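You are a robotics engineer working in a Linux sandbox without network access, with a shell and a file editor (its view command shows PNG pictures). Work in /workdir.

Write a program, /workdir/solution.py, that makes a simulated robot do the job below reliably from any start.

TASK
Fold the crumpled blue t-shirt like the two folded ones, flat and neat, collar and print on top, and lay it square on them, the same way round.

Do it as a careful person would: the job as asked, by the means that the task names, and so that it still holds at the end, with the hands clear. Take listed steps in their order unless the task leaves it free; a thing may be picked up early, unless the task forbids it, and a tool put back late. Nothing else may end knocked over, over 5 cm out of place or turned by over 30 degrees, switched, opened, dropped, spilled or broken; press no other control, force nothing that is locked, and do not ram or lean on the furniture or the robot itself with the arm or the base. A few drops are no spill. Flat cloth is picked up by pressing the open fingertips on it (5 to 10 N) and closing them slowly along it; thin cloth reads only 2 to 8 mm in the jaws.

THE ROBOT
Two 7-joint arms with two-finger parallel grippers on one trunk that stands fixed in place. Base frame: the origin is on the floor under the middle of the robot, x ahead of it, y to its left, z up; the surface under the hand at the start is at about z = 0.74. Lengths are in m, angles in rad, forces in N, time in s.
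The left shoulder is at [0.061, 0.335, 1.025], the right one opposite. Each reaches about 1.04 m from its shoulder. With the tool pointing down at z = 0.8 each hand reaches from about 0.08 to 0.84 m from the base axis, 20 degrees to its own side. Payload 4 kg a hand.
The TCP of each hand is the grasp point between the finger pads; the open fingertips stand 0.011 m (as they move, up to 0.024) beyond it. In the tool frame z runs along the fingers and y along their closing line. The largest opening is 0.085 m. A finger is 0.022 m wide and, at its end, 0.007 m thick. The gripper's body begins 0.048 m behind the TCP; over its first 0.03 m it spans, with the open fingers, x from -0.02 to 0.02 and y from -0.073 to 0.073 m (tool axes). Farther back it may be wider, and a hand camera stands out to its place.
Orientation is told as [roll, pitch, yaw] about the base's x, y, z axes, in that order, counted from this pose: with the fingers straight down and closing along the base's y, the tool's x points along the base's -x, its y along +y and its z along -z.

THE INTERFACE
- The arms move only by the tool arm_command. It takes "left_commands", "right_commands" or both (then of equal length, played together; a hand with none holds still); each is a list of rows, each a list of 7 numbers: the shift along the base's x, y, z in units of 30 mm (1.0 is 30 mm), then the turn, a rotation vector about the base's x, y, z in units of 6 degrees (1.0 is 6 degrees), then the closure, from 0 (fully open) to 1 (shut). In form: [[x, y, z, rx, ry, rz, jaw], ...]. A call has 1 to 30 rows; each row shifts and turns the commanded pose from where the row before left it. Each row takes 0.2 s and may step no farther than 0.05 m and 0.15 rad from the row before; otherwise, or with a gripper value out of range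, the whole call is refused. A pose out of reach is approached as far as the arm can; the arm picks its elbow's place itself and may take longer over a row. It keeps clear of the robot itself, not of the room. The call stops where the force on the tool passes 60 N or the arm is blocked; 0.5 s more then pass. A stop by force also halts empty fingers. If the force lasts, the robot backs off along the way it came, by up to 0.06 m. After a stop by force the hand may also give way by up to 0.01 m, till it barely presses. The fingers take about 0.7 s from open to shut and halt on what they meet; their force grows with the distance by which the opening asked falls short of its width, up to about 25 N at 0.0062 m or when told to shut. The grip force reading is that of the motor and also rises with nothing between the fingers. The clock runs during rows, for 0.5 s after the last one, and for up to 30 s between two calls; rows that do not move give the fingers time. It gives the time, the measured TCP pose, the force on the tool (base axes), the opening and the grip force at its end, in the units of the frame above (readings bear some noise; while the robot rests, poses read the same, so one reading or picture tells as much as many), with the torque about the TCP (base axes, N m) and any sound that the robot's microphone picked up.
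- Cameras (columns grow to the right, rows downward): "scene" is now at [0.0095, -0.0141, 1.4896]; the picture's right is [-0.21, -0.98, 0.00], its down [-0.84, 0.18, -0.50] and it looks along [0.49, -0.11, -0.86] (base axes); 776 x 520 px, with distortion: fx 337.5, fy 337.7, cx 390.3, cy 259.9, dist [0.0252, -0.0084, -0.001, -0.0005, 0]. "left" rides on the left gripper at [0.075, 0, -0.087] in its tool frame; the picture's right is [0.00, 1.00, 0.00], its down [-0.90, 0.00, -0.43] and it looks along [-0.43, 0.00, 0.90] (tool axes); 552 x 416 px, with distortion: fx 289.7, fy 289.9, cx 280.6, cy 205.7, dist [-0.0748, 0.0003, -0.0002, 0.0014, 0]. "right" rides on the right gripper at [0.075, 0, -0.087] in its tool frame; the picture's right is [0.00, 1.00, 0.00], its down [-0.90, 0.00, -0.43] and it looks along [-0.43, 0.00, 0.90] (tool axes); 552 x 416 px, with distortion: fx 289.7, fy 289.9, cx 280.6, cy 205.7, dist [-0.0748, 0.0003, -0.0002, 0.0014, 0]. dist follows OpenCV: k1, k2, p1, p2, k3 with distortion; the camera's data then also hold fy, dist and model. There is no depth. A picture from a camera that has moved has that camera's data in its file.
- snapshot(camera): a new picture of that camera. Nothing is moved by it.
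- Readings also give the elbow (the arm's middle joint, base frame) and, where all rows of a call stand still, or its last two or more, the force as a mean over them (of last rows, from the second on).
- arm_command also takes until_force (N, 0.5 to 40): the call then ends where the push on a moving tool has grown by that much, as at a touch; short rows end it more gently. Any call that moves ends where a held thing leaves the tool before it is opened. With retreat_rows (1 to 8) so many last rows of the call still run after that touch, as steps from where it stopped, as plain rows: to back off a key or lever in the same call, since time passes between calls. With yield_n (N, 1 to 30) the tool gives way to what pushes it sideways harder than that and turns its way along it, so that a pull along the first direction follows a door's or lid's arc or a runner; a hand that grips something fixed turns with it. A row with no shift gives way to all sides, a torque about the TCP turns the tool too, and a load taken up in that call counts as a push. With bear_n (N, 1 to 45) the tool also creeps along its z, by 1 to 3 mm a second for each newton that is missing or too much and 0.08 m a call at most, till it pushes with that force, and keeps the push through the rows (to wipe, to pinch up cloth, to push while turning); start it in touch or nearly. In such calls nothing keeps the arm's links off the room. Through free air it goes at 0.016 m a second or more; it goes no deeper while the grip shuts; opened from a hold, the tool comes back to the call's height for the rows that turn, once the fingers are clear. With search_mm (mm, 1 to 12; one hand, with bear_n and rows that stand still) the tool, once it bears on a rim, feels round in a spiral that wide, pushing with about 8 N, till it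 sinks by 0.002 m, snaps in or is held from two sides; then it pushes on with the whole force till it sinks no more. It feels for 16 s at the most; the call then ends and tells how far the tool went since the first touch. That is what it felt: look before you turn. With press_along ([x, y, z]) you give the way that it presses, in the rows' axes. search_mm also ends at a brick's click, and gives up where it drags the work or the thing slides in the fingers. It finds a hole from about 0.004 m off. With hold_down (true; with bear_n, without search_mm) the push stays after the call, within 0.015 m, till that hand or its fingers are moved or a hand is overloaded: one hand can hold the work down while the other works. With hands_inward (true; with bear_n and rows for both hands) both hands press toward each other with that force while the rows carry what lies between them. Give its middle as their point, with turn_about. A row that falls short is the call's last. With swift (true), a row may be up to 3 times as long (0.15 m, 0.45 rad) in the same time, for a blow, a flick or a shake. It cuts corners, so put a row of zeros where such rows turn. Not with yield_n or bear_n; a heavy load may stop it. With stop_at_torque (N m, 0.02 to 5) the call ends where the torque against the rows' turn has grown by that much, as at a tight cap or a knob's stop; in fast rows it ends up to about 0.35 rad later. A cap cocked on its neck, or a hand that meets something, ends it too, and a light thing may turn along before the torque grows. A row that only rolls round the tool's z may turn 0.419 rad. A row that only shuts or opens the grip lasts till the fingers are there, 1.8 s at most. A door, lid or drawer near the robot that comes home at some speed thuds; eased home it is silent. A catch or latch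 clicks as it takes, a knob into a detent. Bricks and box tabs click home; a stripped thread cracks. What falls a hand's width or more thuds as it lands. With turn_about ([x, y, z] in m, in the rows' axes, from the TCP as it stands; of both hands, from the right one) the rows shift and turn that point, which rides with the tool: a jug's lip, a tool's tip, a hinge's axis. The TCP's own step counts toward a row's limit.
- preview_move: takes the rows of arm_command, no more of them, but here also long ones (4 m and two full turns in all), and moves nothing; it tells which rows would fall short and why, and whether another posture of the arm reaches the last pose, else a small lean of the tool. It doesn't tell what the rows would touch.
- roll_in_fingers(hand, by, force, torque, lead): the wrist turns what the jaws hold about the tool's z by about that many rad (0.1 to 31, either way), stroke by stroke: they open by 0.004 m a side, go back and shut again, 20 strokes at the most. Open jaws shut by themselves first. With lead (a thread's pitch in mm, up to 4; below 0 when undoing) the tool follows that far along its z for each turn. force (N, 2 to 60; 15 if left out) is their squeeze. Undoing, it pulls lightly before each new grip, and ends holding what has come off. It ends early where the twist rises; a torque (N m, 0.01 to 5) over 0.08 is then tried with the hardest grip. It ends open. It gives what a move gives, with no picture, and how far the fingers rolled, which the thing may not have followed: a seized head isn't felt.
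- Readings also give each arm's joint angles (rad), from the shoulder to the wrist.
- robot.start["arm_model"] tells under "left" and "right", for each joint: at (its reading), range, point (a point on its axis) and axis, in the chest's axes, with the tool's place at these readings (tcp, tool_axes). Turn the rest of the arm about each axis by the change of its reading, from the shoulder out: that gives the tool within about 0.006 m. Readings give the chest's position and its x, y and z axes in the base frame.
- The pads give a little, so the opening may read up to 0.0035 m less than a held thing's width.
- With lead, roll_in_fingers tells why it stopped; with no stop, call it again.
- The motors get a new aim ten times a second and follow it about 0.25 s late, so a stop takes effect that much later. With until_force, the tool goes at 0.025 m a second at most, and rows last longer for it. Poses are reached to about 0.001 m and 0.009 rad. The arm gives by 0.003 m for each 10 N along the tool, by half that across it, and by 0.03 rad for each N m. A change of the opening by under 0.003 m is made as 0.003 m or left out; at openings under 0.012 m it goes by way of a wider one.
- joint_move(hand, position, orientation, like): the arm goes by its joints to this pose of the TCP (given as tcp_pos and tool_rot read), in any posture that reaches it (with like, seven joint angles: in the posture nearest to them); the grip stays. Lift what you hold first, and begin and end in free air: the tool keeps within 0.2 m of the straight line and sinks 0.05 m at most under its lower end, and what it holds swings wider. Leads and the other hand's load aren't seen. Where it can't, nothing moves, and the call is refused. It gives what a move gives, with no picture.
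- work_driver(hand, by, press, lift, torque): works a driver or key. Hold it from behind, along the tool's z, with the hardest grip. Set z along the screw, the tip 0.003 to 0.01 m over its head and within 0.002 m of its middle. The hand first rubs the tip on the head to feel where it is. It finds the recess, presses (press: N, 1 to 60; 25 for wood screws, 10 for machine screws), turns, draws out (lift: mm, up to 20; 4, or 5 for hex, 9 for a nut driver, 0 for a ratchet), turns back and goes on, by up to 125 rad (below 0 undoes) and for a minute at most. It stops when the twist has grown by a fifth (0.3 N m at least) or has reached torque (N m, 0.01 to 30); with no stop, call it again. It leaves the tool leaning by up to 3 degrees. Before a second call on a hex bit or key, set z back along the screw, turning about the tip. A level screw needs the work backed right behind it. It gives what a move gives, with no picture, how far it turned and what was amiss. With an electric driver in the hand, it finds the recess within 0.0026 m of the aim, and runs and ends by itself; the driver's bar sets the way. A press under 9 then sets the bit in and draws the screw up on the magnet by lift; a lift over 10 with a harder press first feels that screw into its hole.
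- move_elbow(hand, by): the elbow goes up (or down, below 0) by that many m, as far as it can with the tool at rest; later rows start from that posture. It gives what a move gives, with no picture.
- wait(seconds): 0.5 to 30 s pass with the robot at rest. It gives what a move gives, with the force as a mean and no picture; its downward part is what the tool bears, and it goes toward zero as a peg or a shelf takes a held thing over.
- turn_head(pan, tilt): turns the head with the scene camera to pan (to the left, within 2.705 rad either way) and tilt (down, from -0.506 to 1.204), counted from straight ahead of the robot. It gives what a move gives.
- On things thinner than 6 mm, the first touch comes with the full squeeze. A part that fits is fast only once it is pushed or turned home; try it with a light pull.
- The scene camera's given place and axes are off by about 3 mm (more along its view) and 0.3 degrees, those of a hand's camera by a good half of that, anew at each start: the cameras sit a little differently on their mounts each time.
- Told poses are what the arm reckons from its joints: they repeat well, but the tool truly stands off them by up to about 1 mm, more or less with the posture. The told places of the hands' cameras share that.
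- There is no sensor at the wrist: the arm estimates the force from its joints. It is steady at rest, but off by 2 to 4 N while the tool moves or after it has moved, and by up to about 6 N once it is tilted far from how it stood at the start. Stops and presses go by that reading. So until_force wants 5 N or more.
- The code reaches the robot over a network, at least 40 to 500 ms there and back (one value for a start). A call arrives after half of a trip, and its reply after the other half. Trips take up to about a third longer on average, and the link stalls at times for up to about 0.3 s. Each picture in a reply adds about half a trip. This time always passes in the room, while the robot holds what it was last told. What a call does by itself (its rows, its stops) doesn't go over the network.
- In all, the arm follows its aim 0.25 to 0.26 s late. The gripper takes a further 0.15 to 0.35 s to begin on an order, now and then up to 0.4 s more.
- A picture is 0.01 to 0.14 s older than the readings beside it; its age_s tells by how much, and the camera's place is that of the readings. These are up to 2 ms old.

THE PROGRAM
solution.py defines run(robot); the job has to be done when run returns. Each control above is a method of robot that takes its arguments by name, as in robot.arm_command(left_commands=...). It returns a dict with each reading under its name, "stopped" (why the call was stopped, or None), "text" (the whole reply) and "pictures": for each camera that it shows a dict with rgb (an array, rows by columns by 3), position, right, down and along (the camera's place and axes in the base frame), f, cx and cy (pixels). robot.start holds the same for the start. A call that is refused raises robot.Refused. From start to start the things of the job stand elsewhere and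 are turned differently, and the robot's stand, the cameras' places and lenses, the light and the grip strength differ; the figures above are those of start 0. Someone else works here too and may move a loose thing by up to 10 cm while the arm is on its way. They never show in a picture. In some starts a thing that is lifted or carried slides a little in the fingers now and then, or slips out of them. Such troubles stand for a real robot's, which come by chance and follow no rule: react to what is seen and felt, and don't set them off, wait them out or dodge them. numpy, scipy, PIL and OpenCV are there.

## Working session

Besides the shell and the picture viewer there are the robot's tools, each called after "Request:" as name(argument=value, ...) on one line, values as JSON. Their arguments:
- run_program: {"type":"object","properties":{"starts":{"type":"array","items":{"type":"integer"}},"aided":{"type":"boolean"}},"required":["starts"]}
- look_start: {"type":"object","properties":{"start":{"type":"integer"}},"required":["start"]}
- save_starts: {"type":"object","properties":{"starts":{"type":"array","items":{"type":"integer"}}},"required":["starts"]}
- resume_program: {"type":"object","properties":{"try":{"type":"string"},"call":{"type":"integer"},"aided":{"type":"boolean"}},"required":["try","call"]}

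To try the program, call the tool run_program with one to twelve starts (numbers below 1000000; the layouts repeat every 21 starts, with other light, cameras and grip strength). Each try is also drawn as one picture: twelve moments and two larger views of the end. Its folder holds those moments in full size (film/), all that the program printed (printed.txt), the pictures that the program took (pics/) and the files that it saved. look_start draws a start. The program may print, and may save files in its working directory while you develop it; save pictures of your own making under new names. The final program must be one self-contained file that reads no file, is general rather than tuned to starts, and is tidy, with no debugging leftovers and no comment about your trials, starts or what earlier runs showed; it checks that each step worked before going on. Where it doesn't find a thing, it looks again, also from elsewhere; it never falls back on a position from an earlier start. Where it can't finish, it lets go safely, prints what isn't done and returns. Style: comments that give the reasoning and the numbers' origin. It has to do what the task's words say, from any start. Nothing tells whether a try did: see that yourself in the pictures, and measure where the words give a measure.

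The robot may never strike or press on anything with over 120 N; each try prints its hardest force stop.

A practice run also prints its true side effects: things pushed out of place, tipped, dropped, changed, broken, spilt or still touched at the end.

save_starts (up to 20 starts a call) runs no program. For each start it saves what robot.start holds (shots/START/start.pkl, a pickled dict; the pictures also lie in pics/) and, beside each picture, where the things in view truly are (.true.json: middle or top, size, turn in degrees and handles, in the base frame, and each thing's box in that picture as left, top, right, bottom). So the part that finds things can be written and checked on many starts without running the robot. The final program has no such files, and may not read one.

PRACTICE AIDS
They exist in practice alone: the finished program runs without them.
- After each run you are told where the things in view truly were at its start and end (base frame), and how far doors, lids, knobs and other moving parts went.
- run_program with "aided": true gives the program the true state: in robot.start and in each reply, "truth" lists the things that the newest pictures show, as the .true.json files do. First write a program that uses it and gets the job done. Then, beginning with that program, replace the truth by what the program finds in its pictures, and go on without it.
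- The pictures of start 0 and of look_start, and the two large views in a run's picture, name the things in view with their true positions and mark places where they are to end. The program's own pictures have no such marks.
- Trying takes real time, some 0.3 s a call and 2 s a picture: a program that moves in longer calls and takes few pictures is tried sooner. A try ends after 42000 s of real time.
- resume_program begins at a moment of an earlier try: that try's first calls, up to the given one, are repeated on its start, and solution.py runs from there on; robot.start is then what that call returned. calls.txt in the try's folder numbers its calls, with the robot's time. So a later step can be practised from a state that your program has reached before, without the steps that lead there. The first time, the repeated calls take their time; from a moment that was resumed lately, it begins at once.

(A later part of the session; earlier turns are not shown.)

Request:
run_program(starts=[0,1,2,3,4,5,6,7,8,9,10,11], aided=true)

```text
start 0: the program ran to its end; ended at 64 s after 18 calls; force stops 0; side effects: none; picture: runs/005_start0/film.png
truly, at the start (base frame, m): blue t-shirt middle [0.405, -0.12, 0.765], its own corners (two of the hem, then the upper outer ends) [[0.338, -0.109, 0.742], [0.399, -0.144, 0.767], [0.397, -0.037, 0.741], [0.37, -0.192, 0.741]], the middle of its top edge [0.487, -0.061, 0.741], 21% lying open; folded blue t-shirt middle [0.44, 0.208, 0.771], turned -90.0 degrees; folded blue t-shirt middle [0.439, 0.199, 0.75], turned -92.0 degrees
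truly, at the end (base frame, m): blue t-shirt middle [0.677, -0.2, 0.746], its own corners (two of the hem, then the upper outer ends) [[0.808, -0.052, 0.747], [0.808, -0.321, 0.75], [0.541, -0.419, 0.745], [0.628, 0.002, 0.766]], the middle of its top edge [0.483, -0.182, 0.742], 76% lying open; folded blue t-shirt middle [0.44, 0.208, 0.771], turned -90.0 degrees; folded blue t-shirt middle [0.439, 0.199, 0.75], turned -92.0 degrees
.1]
     T [[0.666, 0.038, 0.804], [0.462, -0.067, 0.742], [0.513, -0.383, 0.751], [0.551, -0.153, 0.741]] [0.676, -0.374, 0.742] 0.6 0.822
#11 [1459s t=49.1] go pinch rows=13 
     l [0.6702 0.0348 0.8002] err [ 0. -0.  0.] F [-0.1, 1.1, -0.4] o 0.0031 24.7 elb [0.41 0.19 1.21] q [ 0.4  1.1 -0.2  0.7  0.2  1.3 -0.1]
     r [ 0.4801 -0.0911  0.742 ] err [0. 2. 3.] F [2.6, 0.6, 8.8] o 0.0031 24.7 elb [ 0.35 -0.25  1.31] q [ 0.3  0.8 -0.4  1.7  0.4  0.7 -0.3]
     T [[0.666, 0.038, 0.804], [0.476, -0.081, 0.741], [0.508, -0.382, 0.751], [0.548, -0.15, 0.741]] [0.675, -0.372, 0.742] 0.59 0.822
#12 [1578s t=51.8] go hem rows=9 
     l [ 0.3406 -0.065   1.26  ] err [ 1. -0.  0.] F [1.8, -2.6, -1.6] o 0.0031 24.9 elb [0.01 0.36 1.44] q [ 0.5 -0.1 -0.4  1.5 -0.2  1.   0.1]
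     r [ 0.3391 -0.3336  1.2596] err [-1.  1. -0.] F [-0.6, 2.0, 2.2] o 0.0031 25.2 elb [-0.17 -0.26  1.37] q [-0.3 -0.6 -0.   1.8 -0.2  1.2  0.3]
     T [[0.338, -0.06, 1.259], [0.357, -0.324, 1.251], [0.362, -0.379, 0.955], [0.36, -0.068, 1.0]] [0.378, -0.199, 0.902] 0.18 1.288
#13 snap scene 1600s
#14 [1927s t=56.2] go lay rows=14 
     l [ 0.8088 -0.066   0.7604] err [ 1. -1.  0.] F [-0.7, -1.2, 0.6] o 0.0031 25.1 elb [0.42 0.17 1.17] q [ 0.4  1.2 -0.1  0.7  0.2  0.7 -0.1]
     r [ 0.8086 -0.3343  0.7595] err [ 1.  1. -1.] F [2.7, 2.7, 1.5] o 0.0031 24.6 elb [ 0.45 -0.37  1.19] q [-0.1  1.2 -0.2  0.7  0.2  1.  -0.1]
     T [[0.804, -0.063, 0.761], [0.813, -0.322, 0.751], [0.538, -0.419, 0.745], [0.629, 0.002, 0.766]] [0.483, -0.181, 0.742] 0.75 0.786
#15 [2058s t=60.3] go let go rows=10 
     l [0.3317 0.2597 1.1011] err [ 2. -0.  1.] F [0.3, 0.1, -0.1] o 0.0437 0.1 elb [-0.04  0.37  1.43] q [ 0.3 -0.3 -0.   1.9  0.1  1.3 -0.4]
     r [ 0.3603 -0.4507  1.0802] err [ 0. -1.  0.] F [1.0, 0.9, 0.2] o 0.0437 0.2 elb [ 0.01 -0.29  1.44] q [-0.8 -0.1 -0.2  1.8 -0.2  1.2  0.6]
     T [[0.808, -0.052, 0.747], [0.808, -0.321, 0.75], [0.541, -0.419, 0.745], [0.628, 0.002, 0.766]] [0.483, -0.182, 0.742] 0.76 0.774
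#16 snap scene 2063s
#17 [2077s t=63.7] go  rows=3 
     l [0.3318 0.2594 1.101 ] err [ 2. -1.  1.] F [0.3, 0.3, 0.6] o 0.0437 0.1 elb [-0.04  0.37  1.43] q [ 0.3 -0.3 -0.   1.9  0.1  1.3 -0.4]
     r [ 0.5072 -0.2024  1.1198] err [-1. -2. -0.] F [1.3, 2.0, 1.2] o 0.0437 0.1 elb [ 0.09 -0.35  1.44] q [-0.4  0.1 -0.9  1.6  0.3  1.1 -0.5]
     T [[0.808, -0.052, 0.747], [0.808, -0.321, 0.75], [0.541, -0.419, 0.745], [0.628, 0.002, 0.766]] [0.483, -0.182, 0.742] 0.76 0.774
#18 snap right 2080s

start 1: the program ran to its end; ended at 76 s after 20 calls; force stops 0; side effects: none; picture: runs/005_start1/film.png
truly, at the start (base frame, m): blue t-shirt middle [0.452, -0.089, 0.765], its own corners (two of the hem, then the upper outer ends) [[0.386, -0.1, 0.742], [0.454, -0.114, 0.767], [0.418, -0.012, 0.741], [0.442, -0.168, 0.741]], the middle of its top edge [0.512, -0.007, 0.741], 21% lying open; folded blue t-shirt middle [0.529, 0.222, 0.771], turned -100.0 degrees; folded blue t-shirt middle [0.525, 0.21, 0.75], turned -103.0 degrees
truly, at the end (base frame, m): blue t-shirt middle [0.64, -0.212, 0.745], its own corners (two of the hem, then the upper outer ends) [[0.808, -0.064, 0.746], [0.836, -0.329, 0.782], [0.534, -0.438, 0.745], [0.504, -0.062, 0.754]], the middle of its top edge [0.436, -0.214, 0.746], 84% lying open; folded blue t-shirt middle [0.529, 0.222, 0.771], turned -100.0 degrees; folded blue t-shirt middle [0.525, 0.21, 0.75], turned -103.0 degrees
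453, -0.106, 0.769], [0.491, -0.387, 0.751], [0.502, -0.177, 0.741]] [0.64, -0.393, 0.742] 0.61 0.81
#12 [1856s t=61.7] go hem rows=9 
     l [ 0.3406 -0.0646  1.2602] err [1. 0. 0.] F [-0.7, 0.6, -1.6] o 0.0027 4.5 elb [0.01 0.37 1.44] q [ 0.5 -0.1 -0.4  1.5 -0.1  1.   0.1]
     r [ 0.339  -0.3353  1.2597] err [-1. -0. -0.] F [2.5, -0.3, -1.1] o 0.0027 8.7 elb [-0.17 -0.25  1.37] q [-0.3 -0.6 -0.   1.8 -0.2  1.2  0.3]
     T [[0.333, -0.066, 1.244], [0.326, -0.335, 1.284], [0.339, -0.388, 0.933], [0.377, -0.011, 0.95]] [0.341, -0.235, 0.86] 0.16 1.297
#13 snap scene 1871s
#14 [1966s t=64.0] go shake rows=4 
     l [ 0.3201 -0.0657  1.2604] err [ 0. -1.  0.] F [-2.7, 1.2, -1.3] o 0.0027 4.4 elb [-0.01  0.37  1.44] q [ 0.5 -0.2 -0.4  1.6 -0.2  1.   0.2]
     r [ 0.3201 -0.3351  1.2598] err [ 0. -0. -0.] F [2.4, 0.7, 0.9] o 0.0027 7.5 elb [-0.18 -0.25  1.36] q [-0.3 -0.7 -0.   1.8 -0.2  1.3  0.3]
     T [[0.314, -0.067, 1.244], [0.307, -0.335, 1.284], [0.283, -0.366, 0.936], [0.272, -0.081, 0.933]] [0.319, -0.228, 0.855] 0.14 1.29
#15 snap scene 1977s
#16 [2185s t=68.7] go lay rows=14 
     l [ 0.8197 -0.0662  0.761 ] err [-0. -1.  1.] F [-1.5, -0.6, -1.1] o 0.0027 5.0 elb [0.42 0.17 1.17] q [ 0.4  1.2 -0.1  0.7  0.2  0.6 -0.1]
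     r [ 0.8204 -0.3351  0.761 ] err [ 0. -0.  1.] F [1.3, 0.7, -0.2] o 0.0027 7.8 elb [ 0.45 -0.36  1.18] q [-0.1  1.2 -0.2  0.7  0.2  1.1 -0.1]
     T [[0.812, -0.065, 0.746], [0.822, -0.334, 0.788], [0.534, -0.438, 0.745], [0.504, -0.062, 0.754]] [0.436, -0.214, 0.746] 0.83 0.789
#17 [2234s t=72.8] go let go rows=10 
     l [0.33   0.2593 1.1017] err [-0. -1.  2.] F [-0.1, -1.1, -0.5] o 0.0441 0.0 elb [-0.05  0.37  1.43] q [ 0.4 -0.3  0.   1.9  0.1  1.3 -0.4]
     r [ 0.3604 -0.4506  1.0806] err [ 0. -1.  1.] F [0.6, -0.4, 1.4] o 0.0437 0.0 elb [ 0.01 -0.3   1.44] q [-0.7 -0.1 -0.1  1.8 -0.1  1.2  0.6]
     T [[0.808, -0.064, 0.746], [0.836, -0.329, 0.782], [0.534, -0.438, 0.745], [0.504, -0.062, 0.754]] [0.436, -0.214, 0.746] 0.84 0.782
#18 snap scene 2238s
#19 [2247s t=75.7] go  rows=3 
     l [0.3302 0.2591 1.101 ] err [ 0. -1.  1.] F [-0.4, -1.2, -0.1] o 0.0441 0.0 elb [-0.05  0.37  1.43] q [ 0.4 -0.3 -0.   1.9  0.1  1.3 -0.4]
     r [ 0.5193 -0.202   1.1196] err [-1. -2. -0.] F [1.4, -0.3, -0.3] o 0.0437 0.0 elb [ 0.1  -0.35  1.44] q [-0.3  0.1 -0.8  1.5  0.3  1.1 -0.5]
     T [[0.808, -0.064, 0.746], [0.836, -0.329, 0.782], [0.534, -0.438, 0.745], [0.504, -0.062, 0.754]] [0.436, -0.214, 0.746] 0.84 0.782
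#20 snap right 2249s

start 2: the program ran to its end; ended at 67 s after 18 calls; force stops 0; side effects: none; picture: runs/005_start2/film.png
truly, at the start (base frame, m): blue t-shirt middle [0.54, -0.086, 0.765], its own corners (two of the hem, then the upper outer ends) [[0.478, -0.059, 0.742], [0.529, -0.108, 0.767], [0.552, -0.003, 0.741], [0.489, -0.147, 0.741]], the middle of its top edge [0.634, -0.048, 0.741], 20% lying open; folded blue t-shirt middle [0.528, 0.2, 0.771], turned -93.0 degrees; folded blue t-shirt middle [0.526, 0.188, 0.75], turned -96.0 degrees
truly, at the end (base frame, m): blue t-shirt middle [0.679, -0.2, 0.747], its own corners (two of the hem, then the upper outer ends) [[0.823, -0.049, 0.754], [0.831, -0.331, 0.75], [0.607, -0.405, 0.741], [0.648, -0.034, 0.742]], the middle of its top edge [0.477, -0.197, 0.743], 75% lying open; folded blue t-shirt middle [0.528, 0.2, 0.771], turned -93.0 degrees; folded blue t-shirt middle [0.526, 0.188, 0.75], turned -96.0 degrees
3 -0.1]
     T [[0.668, 0.044, 0.808], [0.515, -0.121, 0.742], [0.656, -0.266, 0.741], [0.55, -0.183, 0.747]] [0.695, -0.391, 0.742] 0.42 0.818
#11 [1686s t=53.6] go pinch rows=13 
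     l [0.6837 0.0348 0.8002] err [-0. -0.  0.] F [0.3, -0.1, 0.9] o 0.0031 7.0 elb [0.41 0.2  1.21] q [ 0.4  1.1 -0.2  0.7  0.2  1.3 -0.1]
     r [ 0.5292 -0.1397  0.7418] err [1. 2. 3.] F [2.3, 0.1, 5.5] o 0.0025 7.1 elb [ 0.37 -0.28  1.31] q [ 0.2  0.8 -0.3  1.6  0.3  0.7 -0.3]
     T [[0.668, 0.044, 0.809], [0.525, -0.136, 0.74], [0.656, -0.266, 0.741], [0.55, -0.183, 0.747]] [0.695, -0.391, 0.742] 0.41 0.819
#12 [1906s t=56.9] go hem rows=9 
     l [ 0.3543 -0.0656  1.2604] err [ 0. -1.  0.] F [-0.9, -0.4, -1.0] o 0.0031 6.5 elb [0.02 0.36 1.44] q [ 0.5 -0.1 -0.4  1.5 -0.1  1.   0.1]
     r [ 0.3552 -0.3352  1.259 ] err [ 1. -0. -1.] F [-1.8, 0.6, 0.5] o 0.0025 6.6 elb [-0.16 -0.26  1.38] q [-0.3 -0.6 -0.   1.8 -0.2  1.2  0.3]
     T [[0.344, -0.05, 1.254], [0.36, -0.334, 1.245], [0.337, -0.401, 0.96], [0.346, 0.002, 0.98]] [0.353, -0.213, 0.877] 0.14 1.282
#13 snap scene 1911s
#14 [2094s t=60.7] go lay rows=14 
     l [ 0.8344 -0.065   0.7592] err [ 0.  0. -1.] F [0.4, -1.0, 0.0] o 0.0031 6.8 elb [0.42 0.17 1.16] q [ 0.4  1.2 -0.1  0.7  0.2  0.6 -0.1]
     r [ 0.835  -0.3351  0.7592] err [ 1. -0. -1.] F [-0.4, -0.5, 0.1] o 0.0025 5.9 elb [ 0.45 -0.36  1.17] q [-0.1  1.2 -0.2  0.7  0.2  1.  -0.1]
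     T [[0.817, -0.055, 0.758], [0.83, -0.333, 0.749], [0.607, -0.405, 0.741], [0.648, -0.034, 0.742]] [0.477, -0.197, 0.743] 0.73 0.779
#15 [2199s t=64.6] go let go rows=10 
     l [0.3306 0.2602 1.0998] err [ 1.  0. -0.] F [0.7, -0.1, -0.5] o 0.0437 0.0 elb [-0.05  0.37  1.43] q [ 0.3 -0.3  0.   1.9  0.1  1.3 -0.4]
     r [ 0.3619 -0.4509  1.0807] err [ 2. -1.  1.] F [0.6, -0.5, 0.3] o 0.044 0.0 elb [ 0.01 -0.29  1.44] q [-0.7 -0.1 -0.2  1.8 -0.2  1.2  0.6]
     T [[0.823, -0.049, 0.754], [0.831, -0.331, 0.75], [0.607, -0.405, 0.741], [0.648, -0.034, 0.742]] [0.477, -0.197, 0.743] 0.75 0.768
#16 snap scene 2202s
#17 [2209s t=67.3] go  rows=3 
     l [0.3307 0.2599 1.0998] err [ 1. -0. -0.] F [0.5, 0.8, -0.2] o 0.0437 0.0 elb [-0.04  0.37  1.43] q [ 0.3 -0.3  0.   1.9  0.1  1.3 -0.4]
     r [ 0.5336 -0.2017  1.1198] err [-0. -2. -0.] F [0.9, 0.0, 0.7] o 0.044 0.1 elb [ 0.12 -0.36  1.44] q [-0.3  0.2 -0.8  1.5  0.3  1.1 -0.5]
     T [[0.823, -0.049, 0.754], [0.831, -0.331, 0.75], [0.607, -0.405, 0.741], [0.648, -0.034, 0.742]] [0.477, -0.197, 0.743] 0.75 0.768
#18 snap right 2211s

start 3: the program ran to its end; ended at 61 s after 20 calls; force stops 0; side effects: none; picture: runs/005_start3/film.png
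truly, at the start (base frame, m): blue t-shirt middle [0.5, -0.101, 0.765], its own corners (two of the hem, then the upper outer ends) [[0.438, -0.127, 0.742], [0.508, -0.124, 0.767], [0.449, -0.035, 0.741], [0.509, -0.18, 0.741]], the middle of its top edge [0.538, -0.007, 0.741], 20% lying open; folded blue t-shirt middle [0.495, 0.255, 0.771], turned -86.0 degrees; folded blue t-shirt middle [0.497, 0.249, 0.75], turned -88.0 degrees
truly, at the end (base frame, m): blue t-shirt middle [0.665, -0.22, 0.747], its own corners (two of the hem, then the upper outer ends) [[0.851, -0.104, 0.768], [0.836, -0.326, 0.763], [0.55, -0.377, 0.744], [0.562, -0.007, 0.747]], the middle of its top edge [0.458, -0.243, 0.748], 81% lying open; folded blue t-shirt middle [0.495, 0.255, 0.771], turned -86.0 degrees; folded blue t-shirt middle [0.497, 0.249, 0.75], turned -88.0 degrees
, [0.478, -0.094, 0.745], [0.512, -0.367, 0.751], [0.505, -0.178, 0.741]] [0.646, -0.391, 0.742] 0.56 0.817
#12 [1411s t=49.1] go hem rows=9 
     l [ 0.3478 -0.0665  1.2608] err [-2. -1.  1.] F [2.6, -3.9, 0.2] o 0.0041 19.3 elb [0.01 0.36 1.44] q [ 0.5 -0.1 -0.3  1.5 -0.1  1.   0.1]
     r [ 0.3484 -0.332   1.2585] err [-2.  3. -2.] F [-0.6, 5.2, -0.5] o 0.0035 19.7 elb [-0.16 -0.26  1.37] q [-0.3 -0.6 -0.   1.8 -0.2  1.2  0.3]
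     T [[0.342, -0.059, 1.248], [0.344, -0.331, 1.258], [0.405, -0.367, 0.945], [0.388, -0.019, 0.955]] [0.36, -0.245, 0.866] 0.15 1.281
#13 snap scene 1415s
#14 [1473s t=50.8] go shake rows=4 
     l [ 0.3293 -0.0656  1.261 ] err [-1. -1.  1.] F [1.3, -4.3, 0.3] o 0.0041 19.7 elb [0.   0.37 1.44] q [ 0.5 -0.2 -0.4  1.5 -0.2  1.   0.1]
     r [ 0.3296 -0.3315  1.2583] err [-0.  3. -2.] F [1.2, 5.0, 1.7] o 0.0035 19.8 elb [-0.18 -0.25  1.36] q [-0.3 -0.6 -0.   1.8 -0.3  1.3  0.3]
     T [[0.324, -0.058, 1.248], [0.325, -0.331, 1.257], [0.351, -0.361, 0.941], [0.298, -0.087, 0.938]] [0.391, -0.232, 0.873] 0.18 1.281
#15 snap scene 1478s
#16 [1687s t=54.5] go lay rows=14 
     l [ 0.8287 -0.0682  0.7638] err [-1. -3.  4.] F [2.1, -4.8, -0.4] o 0.0041 19.7 elb [0.42 0.17 1.16] q [ 0.4  1.2 -0.1  0.7  0.2  0.6 -0.1]
     r [ 0.8293 -0.3308  0.7596] err [-1.  4. -0.] F [0.5, 3.1, 0.4] o 0.0035 20.1 elb [ 0.45 -0.37  1.18] q [-0.1  1.2 -0.3  0.7  0.3  1.  -0.1]
     T [[0.818, -0.063, 0.754], [0.825, -0.33, 0.761], [0.551, -0.377, 0.745], [0.549, -0.006, 0.747]] [0.458, -0.246, 0.749] 0.76 0.777
#17 [1819s t=58.5] go let go rows=10 
     l [0.3298 0.2608 1.1011] err [-0.  1.  1.] F [-0.1, 0.1, -0.8] o 0.0443 0.1 elb [-0.05  0.38  1.43] q [ 0.4 -0.3  0.   1.9  0.1  1.3 -0.4]
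     r [ 0.3608 -0.45    1.0807] err [ 1. -0.  1.] F [0.0, -0.3, -0.3] o 0.044 0.0 elb [ 0.01 -0.29  1.44] q [-0.8 -0.2 -0.2  1.8 -0.2  1.2  0.6]
     T [[0.851, -0.104, 0.768], [0.836, -0.326, 0.763], [0.55, -0.377, 0.744], [0.562, -0.007, 0.747]] [0.458, -0.243, 0.748] 0.81 0.775
#18 snap scene 1822s
#19 [1829s t=61.2] go  rows=3 
     l [0.3302 0.2605 1.1009] err [0. 1. 1.] F [0.8, -1.5, 0.0] o 0.0443 0.0 elb [-0.05  0.37  1.43] q [ 0.4 -0.3  0.   1.9  0.1  1.3 -0.4]
     r [ 0.5289 -0.2009  1.1196] err [-1. -1. -0.] F [1.1, -0.5, 0.4] o 0.044 0.2 elb [ 0.12 -0.36  1.44] q [-0.3  0.2 -0.8  1.5  0.4  1.1 -0.6]
     T [[0.851, -0.104, 0.768], [0.836, -0.326, 0.763], [0.55, -0.377, 0.744], [0.562, -0.007, 0.747]] [0.458, -0.243, 0.748] 0.81 0.775
#20 snap right 1830s

start 4: the program ran to its end; ended at 63 s after 18 calls; force stops 0; side effects: none; picture: runs/005_start4/film.png
truly, at the start (base frame, m): blue t-shirt middle [0.563, -0.118, 0.765], its own corners (two of the hem, then the upper outer ends) [[0.497, -0.128, 0.742], [0.565, -0.143, 0.767], [0.53, -0.041, 0.741], [0.552, -0.197, 0.741]], the middle of its top edge [0.624, -0.037, 0.741], 21% lying open; folded blue t-shirt middle [0.715, 0.195, 0.771], turned -109.0 degrees; folded blue t-shirt middle [0.71, 0.19, 0.75], turned -112.0 degrees
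truly, at the end (base frame, m): blue t-shirt middle [0.794, -0.215, 0.748], its own corners (two of the hem, then the upper outer ends) [[1.007, -0.149, 0.786], [0.93, -0.322, 0.751], [0.648, -0.371, 0.75], [0.767, -0.054, 0.741]], the middle of its top edge [0.593, -0.181, 0.746], 70% lying open
] [0.775, -0.381, 0.742] 0.58 0.814
#11 [1475s t=48.8] go pinch rows=13 
     l [0.7855 0.0347 0.8   ] err [-0. -0.  0.] F [0.4, 2.2, -0.4] o 0.0032 32.2 elb [0.42 0.21 1.21] q [ 0.3  1.1 -0.1  0.7  0.1  1.  -0. ]
     r [ 0.6287 -0.0759  0.7436] err [1. 4. 5.] F [-0.1, 0.4, 8.4] o 0.0032 32.1 elb [ 0.41 -0.24  1.24] q [ 0.3  1.  -0.3  1.1  0.4  1.  -0.2]
     T [[0.781, 0.04, 0.792], [0.622, -0.065, 0.741], [0.623, -0.374, 0.751], [0.647, -0.152, 0.741]] [0.77, -0.375, 0.742] 0.56 0.815
#12 [1615s t=51.4] go hem rows=9 
     l [ 0.4537 -0.0699  1.26  ] err [-2. -5.  0.] F [0.6, -7.0, 1.0] o 0.0035 31.7 elb [0.08 0.33 1.44] q [ 0.5  0.  -0.3  1.4  0.   0.9  0. ]
     r [ 0.456  -0.3288  1.2572] err [-0.  6. -3.] F [-2.0, 5.7, -0.7] o 0.0035 31.2 elb [-0.08 -0.28  1.42] q [-0.4 -0.4 -0.2  1.7 -0.2  1.1  0.2]
     T [[0.456, -0.068, 1.25], [0.464, -0.319, 1.248], [0.507, -0.397, 0.96], [0.567, -0.044, 1.003]] [0.469, -0.203, 0.881] 0.17 1.282
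#13 snap scene 1638s
#14 [1966s t=55.7] go lay rows=14 
     l [ 0.9275 -0.0727  0.762 ] err [-2. -8.  2.] F [-0.5, -3.9, -1.3] o 0.0035 31.5 elb [0.44 0.17 1.11] q [ 0.4  1.4 -0.1  0.7  0.1  0.1 -0.1]
     r [ 0.9286 -0.3246  0.7575] err [-1. 10. -3.] F [-1.4, 3.0, -0.1] o 0.0035 32.0 elb [ 0.46 -0.36  1.16] q [-0.1  1.3 -0.2  0.7  0.3  0.6 -0.1]
     T [[0.929, -0.069, 0.753], [0.932, -0.31, 0.751], [0.648, -0.37, 0.75], [0.748, -0.051, 0.741]] [0.587, -0.185, 0.746] 0.67 0.786
#15 [2083s t=59.5] go let go rows=11 stopped in row 11 (left hand): the arm was blocked; the commanded pose is now the measured one
     l [0.3663 0.2371 1.0751] err [ 36. -23. -25.] F [0.3, 0.4, 0.3] o 0.0435 0.1 elb [-0.01  0.38  1.44] q [ 0.6 -0.2  0.1  1.9  0.1  1.2 -0.4]
     r [ 0.3918 -0.4436  1.0651] err [ 32.   6. -15.] F [-0.4, -1.9, -0.8] o 0.0432 0.1 elb [ 0.02 -0.3   1.44] q [-0.8 -0.1 -0.3  1.9 -0.2  1.1  0.5]
     T [[1.007, -0.149, 0.786], [0.93, -0.322, 0.751], [0.648, -0.371, 0.75], [0.767, -0.054, 0.741]] [0.593, -0.181, 0.746] 0.7 0.786
#16 snap scene 2087s
#17 [2099s t=62.6] go  rows=3 
     l [0.3668 0.2389 1.0737] err [ 0.  2. -1.] F [-0.4, -0.6, 0.2] o 0.0435 0.1 elb [-0.01  0.38  1.44] q [ 0.6 -0.2  0.1  1.9  0.1  1.2 -0.4]
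     r [ 0.6302 -0.1997  1.1214] err [0. 0. 1.] F [-0.5, -2.1, -0.1] o 0.0432 0.0 elb [ 0.21 -0.35  1.42] q [-0.1  0.4 -0.6  1.2  0.4  1.2 -0.5]
     T [[1.007, -0.149, 0.786], [0.93, -0.322, 0.751], [0.648, -0.371, 0.75], [0.767, -0.054, 0.741]] [0.593, -0.181, 0.746] 0.7 0.786
#18 snap right 2101s

start 5: the program ran to its end; ended at 65 s after 20 calls; force stops 0; side effects: none; picture: runs/005_start5/film.png
truly, at the start (base frame, m): blue t-shirt middle [0.681, -0.101, 0.765], its own corners (two of the hem, then the upper outer ends) [[0.62, -0.13, 0.742], [0.69, -0.124, 0.767], [0.628, -0.037, 0.741], [0.693, -0.18, 0.741]], the middle of its top edge [0.716, -0.006, 0.741], 20% lying open; folded blue t-shirt middle [0.685, 0.242, 0.771], turned -82.0 degrees; folded blue t-shirt middle [0.687, 0.239, 0.75], turned -84.0 degrees; hub axle middle [0.225, -0.58, 0.833], turned 180.0 degrees
truly, at the end (base frame, m): blue t-shirt middle [0.777, -0.21, 0.748], its own corners (two of the hem, then the upper outer ends) [[0.914, -0.073, 0.746], [0.925, -0.323, 0.754], [0.649, -0.326, 0.76], [0.676, -0.054, 0.741]], the middle of its top edge [0.593, -0.233, 0.746], 72% lying open
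813
#12 [1526s t=52.3] go hem rows=9 
     l [ 0.5562 -0.0662  1.2587] err [ 0. -1. -1.] F [0.7, -2.5, -1.5] o 0.0029 5.6 elb [0.15 0.29 1.44] q [ 0.5  0.2 -0.2  1.1  0.1  1.  -0.1]
     r [ 0.5566 -0.3355  1.2592] err [ 1. -1. -1.] F [1.5, 0.3, -3.0] o 0.0036 28.0 elb [ 0.01 -0.32  1.44] q [-0.4 -0.1 -0.3  1.5 -0.1  1.   0.1]
     T [[0.552, -0.064, 1.241], [0.55, -0.334, 1.252], [0.581, -0.398, 0.951], [0.59, -0.01, 0.96]] [0.573, -0.24, 0.869] 0.17 1.281
#13 snap scene 1531s
#14 [1645s t=54.2] go shake rows=4 
     l [ 0.5363 -0.0652  1.2597] err [ 0. -0. -0.] F [1.1, -1.7, -1.0] o 0.0029 6.2 elb [0.13 0.3  1.44] q [ 0.5  0.2 -0.3  1.2  0.1  1.  -0. ]
     r [ 0.5375 -0.3351  1.2597] err [ 1. -0. -0.] F [-0.1, -0.7, -2.4] o 0.0036 28.0 elb [-0.01 -0.3   1.44] q [-0.5 -0.2 -0.3  1.6 -0.2  1.   0.2]
     T [[0.532, -0.064, 1.242], [0.531, -0.333, 1.253], [0.557, -0.352, 0.945], [0.596, -0.057, 0.944]] [0.597, -0.233, 0.869] 0.18 1.281
#15 snap scene 1656s
#16 [1958s t=58.6] go lay rows=13 
     l [ 0.9307 -0.0658  0.7599] err [ 1. -1. -0.] F [-0.1, -0.9, -1.0] o 0.0029 5.5 elb [0.44 0.17 1.11] q [ 0.4  1.4 -0.   0.7  0.1  0.1 -0.1]
     r [ 0.9311 -0.3352  0.7605] err [ 1. -0.  1.] F [1.1, -1.8, -2.0] o 0.0036 28.1 elb [ 0.46 -0.37  1.15] q [-0.1  1.3 -0.3  0.7  0.4  0.6 -0.2]
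     T [[0.93, -0.066, 0.744], [0.924, -0.333, 0.755], [0.647, -0.326, 0.76], [0.676, -0.054, 0.741]] [0.592, -0.233, 0.746] 0.71 0.781
#17 [2037s t=62.2] go let go rows=11 stopped in row 11 (left hand): the arm was blocked; the commanded pose is now the measured one
     l [0.3706 0.2379 1.0816] err [ 41. -22. -18.] F [1.5, 0.5, -0.4] o 0.0441 0.0 elb [-0.01  0.38  1.44] q [ 0.5 -0.2  0.1  1.9  0.1  1.2 -0.4]
     r [ 0.3967 -0.4428  1.0656] err [ 37.   7. -14.] F [1.0, -0.2, -2.3] o 0.0435 0.2 elb [ 0.03 -0.3   1.44] q [-0.9 -0.1 -0.4  1.8 -0.2  1.1  0.5]
     T [[0.914, -0.073, 0.746], [0.925, -0.323, 0.754], [0.649, -0.326, 0.76], [0.676, -0.054, 0.741]] [0.593, -0.233, 0.746] 0.72 0.775
#18 snap scene 2041s
#19 [2052s t=64.9] go  rows=3 
     l [0.3702 0.2376 1.0817] err [-0. -0.  0.] F [1.3, 0.1, -0.7] o 0.0441 0.1 elb [-0.01  0.38  1.44] q [ 0.5 -0.2  0.1  1.9  0.1  1.2 -0.4]
     r [ 0.6303 -0.2014  1.1191] err [ 0. -1. -1.] F [1.1, -1.2, -2.2] o 0.0435 0.1 elb [ 0.22 -0.35  1.41] q [-0.1  0.4 -0.7  1.2  0.4  1.2 -0.5]
     T [[0.914, -0.073, 0.746], [0.925, -0.323, 0.754], [0.649, -0.326, 0.76], [0.676, -0.054, 0.741]] [0.593, -0.233, 0.746] 0.72 0.775
#20 snap right 2053s

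start 6: the program crashed; ended at 57 s after 11 calls; force stops 0; side effects: club tee is still touched; picture: runs/005_start6/film.png
truly, at the start (base frame, m): blue t-shirt middle [0.49, -0.108, 0.765], its own corners (two of the hem, then the upper outer ends) [[0.425, -0.123, 0.742], [0.494, -0.133, 0.767], [0.453, -0.034, 0.741], [0.484, -0.188, 0.741]], the middle of its top edge [0.546, -0.023, 0.741], 21% lying open; folded blue t-shirt middle [0.516, 0.215, 0.771], turned -114.0 degrees; folded blue t-shirt middle [0.51, 0.213, 0.75], turned -116.0 degrees
truly, at the end (base frame, m): blue t-shirt middle [0.622, -0.204, 0.749], its own corners (two of the hem, then the upper outer ends) [[0.666, 0.042, 0.81], [0.473, -0.104, 0.744], [0.514, -0.387, 0.752], [0.512, -0.182, 0.741]], the middle of its top edge [0.671, -0.391, 0.742], 58% lying open; folded blue t-shirt middle [0.516, 0.215, 0.771], turned -114.0 degrees; folded blue t-shirt middle [0.51, 0.213, 0.75], turned -116.0 degrees
.012] [ 0.44631628 -0.02739535]
#7 [1070s t=40.3] go pinch rows=13 
     l [ 0.4462 -0.0299  0.7432] err [-0. -3.  4.] F [-0.9, 0.8, 6.3] o 0.0039 12.2 elb [0.33 0.16 1.3 ] q [ 0.6  0.9 -0.3  1.6  0.3  0.8 -0.2]
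     r [ 0.4612 -0.4084  0.9013] err [1. 2. 1.] F [-1.1, 0.9, 1.2] o 0.0021 7.7 elb [ 0.2  -0.4   1.41] q [-0.4  0.4 -0.3  1.8  0.1  1.  -0.1]
     T [[0.436, -0.02, 0.753], [0.42, -0.116, 0.742], [0.464, -0.392, 0.741], [0.445, -0.147, 0.785]] [0.442, -0.37, 0.877] 0.27 0.907
chord 0.41540221871085004
#8 [1232s t=44.4] go diag rows=16 
     l [0.6794 0.0344 0.8006] err [-1. -1.  1.] F [-0.9, 0.1, -0.9] o 0.0039 12.4 elb [0.41 0.19 1.21] q [ 0.4  1.1 -0.2  0.7  0.2  1.3 -0.1]
     r [ 0.6813 -0.433   0.7999] err [ 1.  2. -0.] F [0.2, 1.3, 0.3] o 0.0023 8.4 elb [ 0.39 -0.43  1.26] q [-0.3  1.  -0.2  1.   0.2  1.1 -0.1]
     T [[0.666, 0.041, 0.811], [0.461, -0.096, 0.747], [0.509, -0.395, 0.752], [0.514, -0.195, 0.741]] [0.667, -0.405, 0.756] 0.55 0.815
#9 snap scene 1245s
#10 [1381s t=47.5] go let go rows=6 
     l [0.6794 0.0347 0.8003] err [-1. -0.  0.] F [-0.9, 0.8, -0.8] o 0.0039 11.7 elb [0.41 0.19 1.21] q [ 0.4  1.1 -0.2  0.7  0.2  1.3 -0.1]
     r [ 0.6598 -0.4545  0.8787] err [-0.  1. -1.] F [-1.0, 0.4, 1.9] o 0.0467 0.0 elb [ 0.36 -0.44  1.3 ] q [-0.3  0.9 -0.3  1.   0.2  1.3 -0.1]
     T [[0.666, 0.042, 0.81], [0.459, -0.091, 0.747], [0.514, -0.389, 0.752], [0.514, -0.189, 0.741]] [0.672, -0.393, 0.742] 0.6 0.815
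Traceback (most recent call last):
  File "solution.py", line 158, in run
    b.pinch({'right':(B+0.018*unit(cen-B),None)})
    ~~~~~~~^^^^^^^^^^^^^^^^^^^^^^^^^^^^^^^^^^^^^^
  File "solution.py", line 110, in pinch
    s.go(**ways,n=[0,1,1,1]+[1]*rows+[1,1],speed=speed,tag='pinch')
    ~~~~^^^^^^^^^^^^^^^^^^^^^^^^^^^^^^^^^^^^^^^^^^^^^^^^^^^^^^^^^^^
  File "solution.py", line 93, in go
    s.last=s.r.arm_command(**{h+'_commands':r[a:a+30] for h,r in rows.items()},**kw); s.n+=1
           ~~~~~~~~~~~~~~~^^^^^^^^^^^^^^^^^^^^^^^^^^^^^^^^^^^^^^^^^^^^^^^^^^^^^^^^^^
Refused: the controller broke the call off; the robot may have moved

start 7: the simulator could not run this start; take another

start 8: the program ran to its end; ended at 66 s after 18 calls; force stops 0; side effects: none; picture: runs/005_start8/film.png
truly, at the start (base frame, m): blue t-shirt middle [0.517, -0.111, 0.765], its own corners (two of the hem, then the upper outer ends) [[0.453, -0.089, 0.742], [0.507, -0.134, 0.767], [0.523, -0.028, 0.741], [0.47, -0.176, 0.741]], the middle of its top edge [0.608, -0.068, 0.741], 21% lying open; folded blue t-shirt middle [0.634, 0.236, 0.771], turned -109.0 degrees; folded blue t-shirt middle [0.628, 0.231, 0.75], turned -112.0 degrees
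truly, at the end (base frame, m): blue t-shirt middle [0.617, -0.064, 0.757], its own corners (two of the hem, then the upper outer ends) [[0.821, -0.052, 0.749], [0.838, -0.081, 0.762], [0.579, -0.001, 0.741], [0.545, 0.002, 0.741]], the middle of its top edge [0.447, -0.13, 0.742], 30% lying open
s t=50.0] go pinch rows=14 
     l [0.6823 0.0448 0.7955] err [ 2. 10. -4.] F [-1.5, 8.8, -5.0] o 0.0028 7.6 elb [0.41 0.2  1.21] q [ 0.4  1.1 -0.2  0.7  0.2  1.3 -0.1]
     r [ 0.6659 -0.065   0.8142] err [  0. -86.  75.] F [-0.9, -11.7, 2.9] o 0.0403 0.0 elb [ 0.41 -0.24  1.25] q [ 0.3  1.  -0.3  0.9  0.3  1.2 -0.1]
     !! right hand out of reach, approached as far as the arm can: row 5 (row 5: the arm would meet the other arm; short by 0.083 m and 0.122 rad)
     T [[0.67, 0.052, 0.787], [0.68, 0.046, 0.803], [0.634, -0.254, 0.741], [0.486, -0.201, 0.749]] [0.672, -0.382, 0.741] 0.42 0.803
#12 [1860s t=53.6] go hem rows=10 
     l [ 0.3515 -0.0648  1.2593] err [ 1.  0. -1.] F [-1.2, -0.2, 0.0] o 0.0031 7.5 elb [0.01 0.36 1.44] q [ 0.5 -0.1 -0.4  1.5 -0.1  1.   0.1]
     r [ 0.3477 -0.3307  1.2586] err [-2.  4. -1.] F [-1.6, -0.7, 0.9] o 0.0 19.3 elb [-0.17 -0.27  1.37] q [-0.3 -0.6 -0.   1.8 -0.2  1.2  0.2]
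     T [[0.35, -0.059, 1.241], [0.348, -0.06, 1.263], [0.388, 0.0, 0.916], [0.375, 0.001, 0.904]] [0.371, -0.1, 0.81] 0.11 1.263
#13 snap scene 1881s
#14 [2155s t=58.5] go lay rows=14 
     l [ 0.8316 -0.0647  0.7595] err [ 2.  0. -1.] F [0.2, -3.3, -0.3] o 0.0028 6.8 elb [0.42 0.17 1.16] q [ 0.4  1.2 -0.1  0.7  0.2  0.6 -0.1]
     r [ 0.8291 -0.3313  0.7606] err [-1.  4.  1.] F [-0.3, -0.1, -1.8] o 0.0 17.8 elb [ 0.45 -0.36  1.18] q [-0.1  1.2 -0.2  0.7  0.2  1.  -0.1]
     T [[0.819, -0.058, 0.746], [0.827, -0.062, 0.764], [0.579, -0.001, 0.741], [0.545, 0.002, 0.741]] [0.447, -0.13, 0.742] 0.29 0.797
#15 [2235s t=62.6] go let go rows=10 
     l [0.3311 0.2604 1.0987] err [ 1.  0. -1.] F [-0.7, -1.2, -1.6] o 0.0428 0.0 elb [-0.04  0.37  1.43] q [ 0.4 -0.3  0.   1.9  0.1  1.3 -0.4]
     r [ 0.3592 -0.4462  1.0789] err [-1.  4. -1.] F [-0.2, -0.3, 1.6] o 0.0443 0.1 elb [ 0.   -0.29  1.44] q [-0.7 -0.2 -0.2  1.8 -0.1  1.2  0.5]
     T [[0.821, -0.052, 0.749], [0.838, -0.081, 0.762], [0.579, -0.001, 0.741], [0.545, 0.002, 0.741]] [0.447, -0.13, 0.742] 0.3 0.797
#16 snap scene 2239s
#17 [2245s t=65.8] go  rows=3 
     l [0.3314 0.2604 1.0987] err [ 1.  0. -1.] F [-0.9, -0.7, -1.6] o 0.0428 0.0 elb [-0.04  0.37  1.43] q [ 0.4 -0.3  0.   1.9  0.1  1.3 -0.4]
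     r [ 0.5284 -0.1968  1.1192] err [-2.  3. -1.] F [0.4, -0.8, 1.0] o 0.0443 0.0 elb [ 0.12 -0.35  1.44] q [-0.3  0.2 -0.8  1.5  0.3  1.1 -0.6]
     T [[0.821, -0.052, 0.749], [0.838, -0.081, 0.762], [0.579, -0.001, 0.741], [0.545, 0.002, 0.741]] [0.447, -0.13, 0.742] 0.3 0.797
#18 snap right 2247s

start 9: the program crashed; ended at 55 s after 11 calls; force stops 0; side effects: club tee is still touched; picture: runs/005_start9/film.png
truly, at the start (base frame, m): blue t-shirt middle [0.516, -0.107, 0.765], its own corners (two of the hem, then the upper outer ends) [[0.454, -0.081, 0.742], [0.505, -0.129, 0.767], [0.527, -0.024, 0.741], [0.466, -0.169, 0.741]], the middle of its top edge [0.61, -0.068, 0.741], 21% lying open; folded blue t-shirt middle [0.442, 0.222, 0.771], turned -75.0 degrees; folded blue t-shirt middle [0.444, 0.22, 0.75], turned -78.0 degrees
truly, at the end (base frame, m): blue t-shirt middle [0.645, -0.188, 0.753], its own corners (two of the hem, then the upper outer ends) [[0.655, 0.045, 0.795], [0.486, -0.12, 0.741], [0.651, -0.264, 0.741], [0.54, -0.168, 0.741]], the middle of its top edge [0.682, -0.381, 0.742], 42% lying open; folded blue t-shirt middle [0.442, 0.222, 0.771], turned -75.0 degrees; folded blue t-shirt middle [0.444, 0.22, 0.75], turned -78.0 degrees
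 [ 0.40176978 -0.04982734]
#7 [1070s t=39.5] go pinch rows=13 
     l [ 0.4022 -0.0519  0.743 ] err [ 0. -2.  4.] F [0.5, -1.1, 6.1] o 0.0032 16.6 elb [0.31 0.14 1.31] q [ 0.7  0.8 -0.3  1.6  0.3  0.7 -0.2]
     r [ 0.4501 -0.4086  0.901 ] err [0. 1. 1.] F [1.3, -0.3, -1.5] o 0.0029 8.7 elb [ 0.2  -0.4   1.42] q [-0.4  0.4 -0.3  1.8  0.1  0.9 -0.1]
     T [[0.39, -0.036, 0.742], [0.347, -0.079, 0.749], [0.439, -0.282, 0.783], [0.498, -0.261, 0.741]] [0.464, -0.415, 0.858] 0.3 0.912
chord 0.39753734425539894
#8 [1258s t=43.3] go diag rows=16 
     l [0.6686 0.0328 0.8012] err [-1. -2.  1.] F [-0.6, -2.7, -1.1] o 0.0032 16.0 elb [0.41 0.19 1.21] q [ 0.4  1.1 -0.2  0.7  0.2  1.3 -0.1]
     r [ 0.6718 -0.431   0.8   ] err [2. 4. 0.] F [0.5, 0.8, -0.3] o 0.0036 10.8 elb [ 0.39 -0.43  1.27] q [-0.3  1.  -0.2  1.1  0.2  1.1 -0.1]
     T [[0.655, 0.044, 0.796], [0.475, -0.121, 0.745], [0.644, -0.287, 0.741], [0.539, -0.186, 0.741]] [0.661, -0.411, 0.759] 0.39 0.811
#9 snap scene 1265s
#10 [1403s t=46.0] go let go rows=6 
     l [0.6697 0.0351 0.8   ] err [-0.  0.  0.] F [1.3, -0.5, -0.5] o 0.0032 15.6 elb [0.41 0.19 1.21] q [ 0.4  1.1 -0.2  0.7  0.2  1.3 -0.1]
     r [ 0.6497 -0.454   0.879 ] err [-0.  1. -1.] F [0.7, -1.3, -0.2] o 0.0464 0.1 elb [ 0.35 -0.43  1.31] q [-0.3  0.8 -0.2  1.1  0.2  1.3 -0.1]
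     T [[0.655, 0.046, 0.795], [0.476, -0.106, 0.744], [0.651, -0.264, 0.741], [0.541, -0.168, 0.741]] [0.682, -0.381, 0.742] 0.43 0.809
Traceback (most recent call last):
  File "solution.py", line 158, in run
    b.pinch({'right':(B+0.018*unit(cen-B),None)})
    ~~~~~~~^^^^^^^^^^^^^^^^^^^^^^^^^^^^^^^^^^^^^^
  File "solution.py", line 110, in pinch
    s.go(**ways,n=[0,1,1,1]+[1]*rows+[1,1],speed=speed,tag='pinch')
    ~~~~^^^^^^^^^^^^^^^^^^^^^^^^^^^^^^^^^^^^^^^^^^^^^^^^^^^^^^^^^^^
  File "solution.py", line 93, in go
    s.last=s.r.arm_command(**{h+'_commands':r[a:a+30] for h,r in rows.items()},**kw); s.n+=1
           ~~~~~~~~~~~~~~~^^^^^^^^^^^^^^^^^^^^^^^^^^^^^^^^^^^^^^^^^^^^^^^^^^^^^^^^^^
Refused: the controller broke the call off; the robot may have moved

start 10: the program ran to its end; ended at 67 s after 18 calls; force stops 0; side effects: none; picture: runs/005_start10/film.png
truly, at the start (base frame, m): blue t-shirt middle [0.421, -0.102, 0.765], its own corners (two of the hem, then the upper outer ends) [[0.354, -0.093, 0.742], [0.416, -0.127, 0.767], [0.411, -0.019, 0.741], [0.388, -0.175, 0.741]], the middle of its top edge [0.502, -0.041, 0.741], 21% lying open; folded blue t-shirt middle [0.514, 0.225, 0.771], turned -59.0 degrees; folded blue t-shirt middle [0.516, 0.214, 0.75], turned -62.0 degrees
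truly, at the end (base frame, m): blue t-shirt middle [0.652, -0.209, 0.746], its own corners (two of the hem, then the upper outer ends) [[0.81, -0.055, 0.765], [0.814, -0.315, 0.756], [0.54, -0.436, 0.742], [0.555, 0.002, 0.745]], the middle of its top edge [0.452, -0.213, 0.743], 82% lying open; folded blue t-shirt middle [0.514, 0.225, 0.771], turned -59.0 degrees; folded blue t-shirt middle [0.516, 0.214, 0.75], turned -62.0 degrees
 -0.1]
     T [[0.658, 0.041, 0.808], [0.442, -0.083, 0.752], [0.504, -0.394, 0.751], [0.531, -0.186, 0.741]] [0.686, -0.388, 0.742] 0.63 0.814
#11 [1658s t=51.9] go pinch rows=13 
     l [0.6697 0.0352 0.8002] err [-0.  0.  0.] F [0.7, 0.3, 0.8] o 0.0036 25.9 elb [0.41 0.19 1.22] q [ 0.4  1.1 -0.2  0.7  0.2  1.3 -0.1]
     r [ 0.4592 -0.1008  0.7417] err [-0.  3.  3.] F [0.5, 0.4, 7.6] o 0.004 6.8 elb [ 0.34 -0.25  1.33] q [ 0.3  0.8 -0.4  1.8  0.4  0.6 -0.4]
     T [[0.658, 0.041, 0.808], [0.454, -0.095, 0.741], [0.501, -0.39, 0.751], [0.528, -0.181, 0.741]] [0.682, -0.385, 0.742] 0.62 0.814
#12 [1926s t=55.3] go hem rows=9 
     l [ 0.3412 -0.0653  1.2594] err [ 1. -0. -1.] F [1.2, -1.3, 2.0] o 0.0036 25.7 elb [0.01 0.37 1.44] q [ 0.5 -0.1 -0.3  1.5 -0.1  1.   0.1]
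     r [ 0.339  -0.3336  1.2585] err [-1.  1. -1.] F [-0.1, 1.6, -1.5] o 0.004 7.0 elb [-0.17 -0.25  1.37] q [-0.3 -0.6 -0.   1.8 -0.2  1.2  0.3]
     T [[0.333, -0.054, 1.257], [0.343, -0.324, 1.254], [0.33, -0.361, 0.943], [0.334, -0.052, 0.959]] [0.338, -0.22, 0.876] 0.13 1.282
#13 snap scene 1942s
#14 [2145s t=59.3] go lay rows=14 
     l [ 0.8113 -0.0655  0.7601] err [ 1. -1.  0.] F [2.0, 0.2, 2.3] o 0.0036 25.7 elb [0.42 0.16 1.17] q [ 0.4  1.2 -0.1  0.7  0.1  0.7 -0.1]
     r [ 0.8102 -0.3327  0.7588] err [ 0.  2. -1.] F [-2.0, 2.1, 0.1] o 0.004 6.8 elb [ 0.45 -0.37  1.18] q [-0.1  1.2 -0.3  0.7  0.3  1.1 -0.1]
     T [[0.799, -0.059, 0.761], [0.81, -0.322, 0.757], [0.538, -0.436, 0.742], [0.554, 0.001, 0.745]] [0.451, -0.213, 0.743] 0.8 0.779
#15 [2239s t=63.4] go let go rows=10 
     l [0.3306 0.2601 1.0996] err [ 1.  0. -0.] F [1.8, -1.4, 2.1] o 0.0437 0.0 elb [-0.05  0.37  1.43] q [ 0.4 -0.3  0.   1.9  0.1  1.3 -0.4]
     r [ 0.3609 -0.4508  1.0807] err [ 1. -1.  1.] F [-1.2, 1.4, -1.1] o 0.0437 0.1 elb [ 0.01 -0.29  1.44] q [-0.8 -0.1 -0.2  1.8 -0.2  1.2  0.6]
     T [[0.81, -0.055, 0.765], [0.814, -0.315, 0.756], [0.54, -0.436, 0.742], [0.555, 0.002, 0.745]] [0.452, -0.213, 0.743] 0.82 0.776
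#16 snap scene 2242s
#17 [2248s t=66.5] go  rows=3 
     l [0.3308 0.2597 1.0993] err [ 1. -0. -1.] F [2.0, -1.7, 2.2] o 0.0437 0.0 elb [-0.04  0.38  1.43] q [ 0.4 -0.3  0.   1.9  0.1  1.3 -0.4]
     r [ 0.5095 -0.2012  1.1201] err [-0. -1.  0.] F [-0.7, 2.2, 1.2] o 0.0437 0.0 elb [ 0.09 -0.35  1.44] q [-0.4  0.1 -0.9  1.6  0.3  1.1 -0.5]
     T [[0.81, -0.055, 0.765], [0.814, -0.315, 0.756], [0.54, -0.436, 0.742], [0.555, 0.002, 0.745]] [0.452, -0.213, 0.743] 0.82 0.776
#18 snap right 2250s

start 11: the program ran to its end; ended at 60 s after 20 calls; force stops 0; side effects: none; picture: runs/005_start11/film.png
truly, at the start (base frame, m): blue t-shirt middle [0.453, -0.076, 0.765], its own corners (two of the hem, then the upper outer ends) [[0.386, -0.065, 0.742], [0.447, -0.1, 0.767], [0.445, 0.007, 0.741], [0.418, -0.148, 0.741]], the middle of its top edge [0.535, -0.017, 0.741], 21% lying open; folded blue t-shirt middle [0.471, 0.179, 0.771], turned -83.0 degrees; folded blue t-shirt middle [0.473, 0.174, 0.75], turned -86.0 degrees
truly, at the end (base frame, m): blue t-shirt middle [0.707, -0.221, 0.748], its own corners (two of the hem, then the upper outer ends) [[0.785, -0.113, 0.756], [0.827, -0.32, 0.746], [0.568, -0.426, 0.743], [0.677, -0.089, 0.741]], the middle of its top edge [0.519, -0.178, 0.742], 68% lying open; folded blue t-shirt middle [0.471, 0.179, 0.771], turned -83.0 degrees; folded blue t-shirt middle [0.473, 0.174, 0.75], turned -86.0 degrees
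[0.527, -0.046, 0.743], [0.507, -0.354, 0.752], [0.546, -0.136, 0.741]] [0.668, -0.36, 0.742] 0.48 0.815
#12 [1503s t=47.7] go hem rows=9 
     l [ 0.337  -0.0683  1.2609] err [-3. -3.  1.] F [2.4, -6.0, -0.7] o 0.0024 35.3 elb [0.01 0.36 1.44] q [ 0.5 -0.1 -0.4  1.5 -0.1  1.   0.1]
     r [ 0.3394 -0.3309  1.2588] err [-1.  4. -1.] F [-0.4, 7.5, -0.3] o 0.0036 35.5 elb [-0.17 -0.26  1.37] q [-0.3 -0.6 -0.   1.8 -0.2  1.2  0.3]
     T [[0.324, -0.05, 1.229], [0.357, -0.312, 1.251], [0.301, -0.346, 0.974], [0.346, -0.056, 1.023]] [0.374, -0.19, 0.929] 0.13 1.287
#13 snap scene 1509s
#14 [1590s t=49.6] go shake rows=4 
     l [ 0.3185 -0.0678  1.26  ] err [-2. -3. -0.] F [3.4, -6.9, -0.5] o 0.0024 35.0 elb [-0.    0.37  1.44] q [ 0.5 -0.2 -0.4  1.6 -0.2  1.   0.2]
     r [ 0.3202 -0.3309  1.2584] err [ 0.  4. -2.] F [0.0, 6.9, 0.5] o 0.0036 34.6 elb [-0.19 -0.26  1.36] q [-0.3 -0.7 -0.   1.8 -0.2  1.3  0.3]
     T [[0.306, -0.05, 1.228], [0.336, -0.311, 1.251], [0.318, -0.382, 0.969], [0.364, -0.091, 1.011]] [0.406, -0.186, 0.931] 0.19 1.287
#15 snap scene 1602s
#16 [1934s t=53.4] go lay rows=14 
     l [ 0.8172 -0.0733  0.7635] err [-3. -8.  3.] F [1.7, -4.7, -0.4] o 0.0024 34.7 elb [0.42 0.17 1.17] q [ 0.4  1.2 -0.1  0.7  0.2  0.6 -0.1]
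     r [ 0.8199 -0.3277  0.761 ] err [-0.  7.  1.] F [-0.9, 3.5, 0.2] o 0.0036 34.8 elb [ 0.45 -0.36  1.18] q [-0.1  1.2 -0.2  0.7  0.2  1.1 -0.1]
     T [[0.791, -0.059, 0.742], [0.828, -0.308, 0.749], [0.57, -0.426, 0.744], [0.663, -0.084, 0.741]] [0.517, -0.19, 0.742] 0.67 0.786
#17 [2039s t=57.3] go let go rows=10 
     l [0.3314 0.2595 1.1004] err [ 1. -0.  0.] F [1.0, -0.9, 0.8] o 0.044 0.0 elb [-0.05  0.37  1.43] q [ 0.3 -0.3 -0.   1.9  0.1  1.3 -0.3]
     r [ 0.3603 -0.451   1.0793] err [ 0. -1. -1.] F [0.6, 0.1, 1.0] o 0.0436 0.0 elb [ 0.01 -0.29  1.44] q [-0.8 -0.1 -0.2  1.8 -0.2  1.2  0.6]
     T [[0.785, -0.113, 0.756], [0.827, -0.32, 0.746], [0.568, -0.426, 0.743], [0.677, -0.089, 0.741]] [0.519, -0.178, 0.742] 0.68 0.779
#18 snap scene 2042s
#19 [2055s t=60.1] go  rows=3 
     l [0.3313 0.2595 1.1002] err [ 1. -0.  0.] F [0.2, -0.5, -0.6] o 0.044 0.2 elb [-0.05  0.37  1.43] q [ 0.3 -0.3 -0.   1.9  0.1  1.3 -0.3]
     r [ 0.5187 -0.2019  1.1191] err [-1. -2. -1.] F [1.6, 0.9, 1.3] o 0.0436 0.1 elb [ 0.1  -0.35  1.44] q [-0.3  0.1 -0.8  1.6  0.3  1.1 -0.5]
     T [[0.785, -0.113, 0.756], [0.827, -0.32, 0.746], [0.568, -0.426, 0.743], [0.677, -0.089, 0.741]] [0.519, -0.178, 0.742] 0.68 0.779
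#20 snap right 2057s
```

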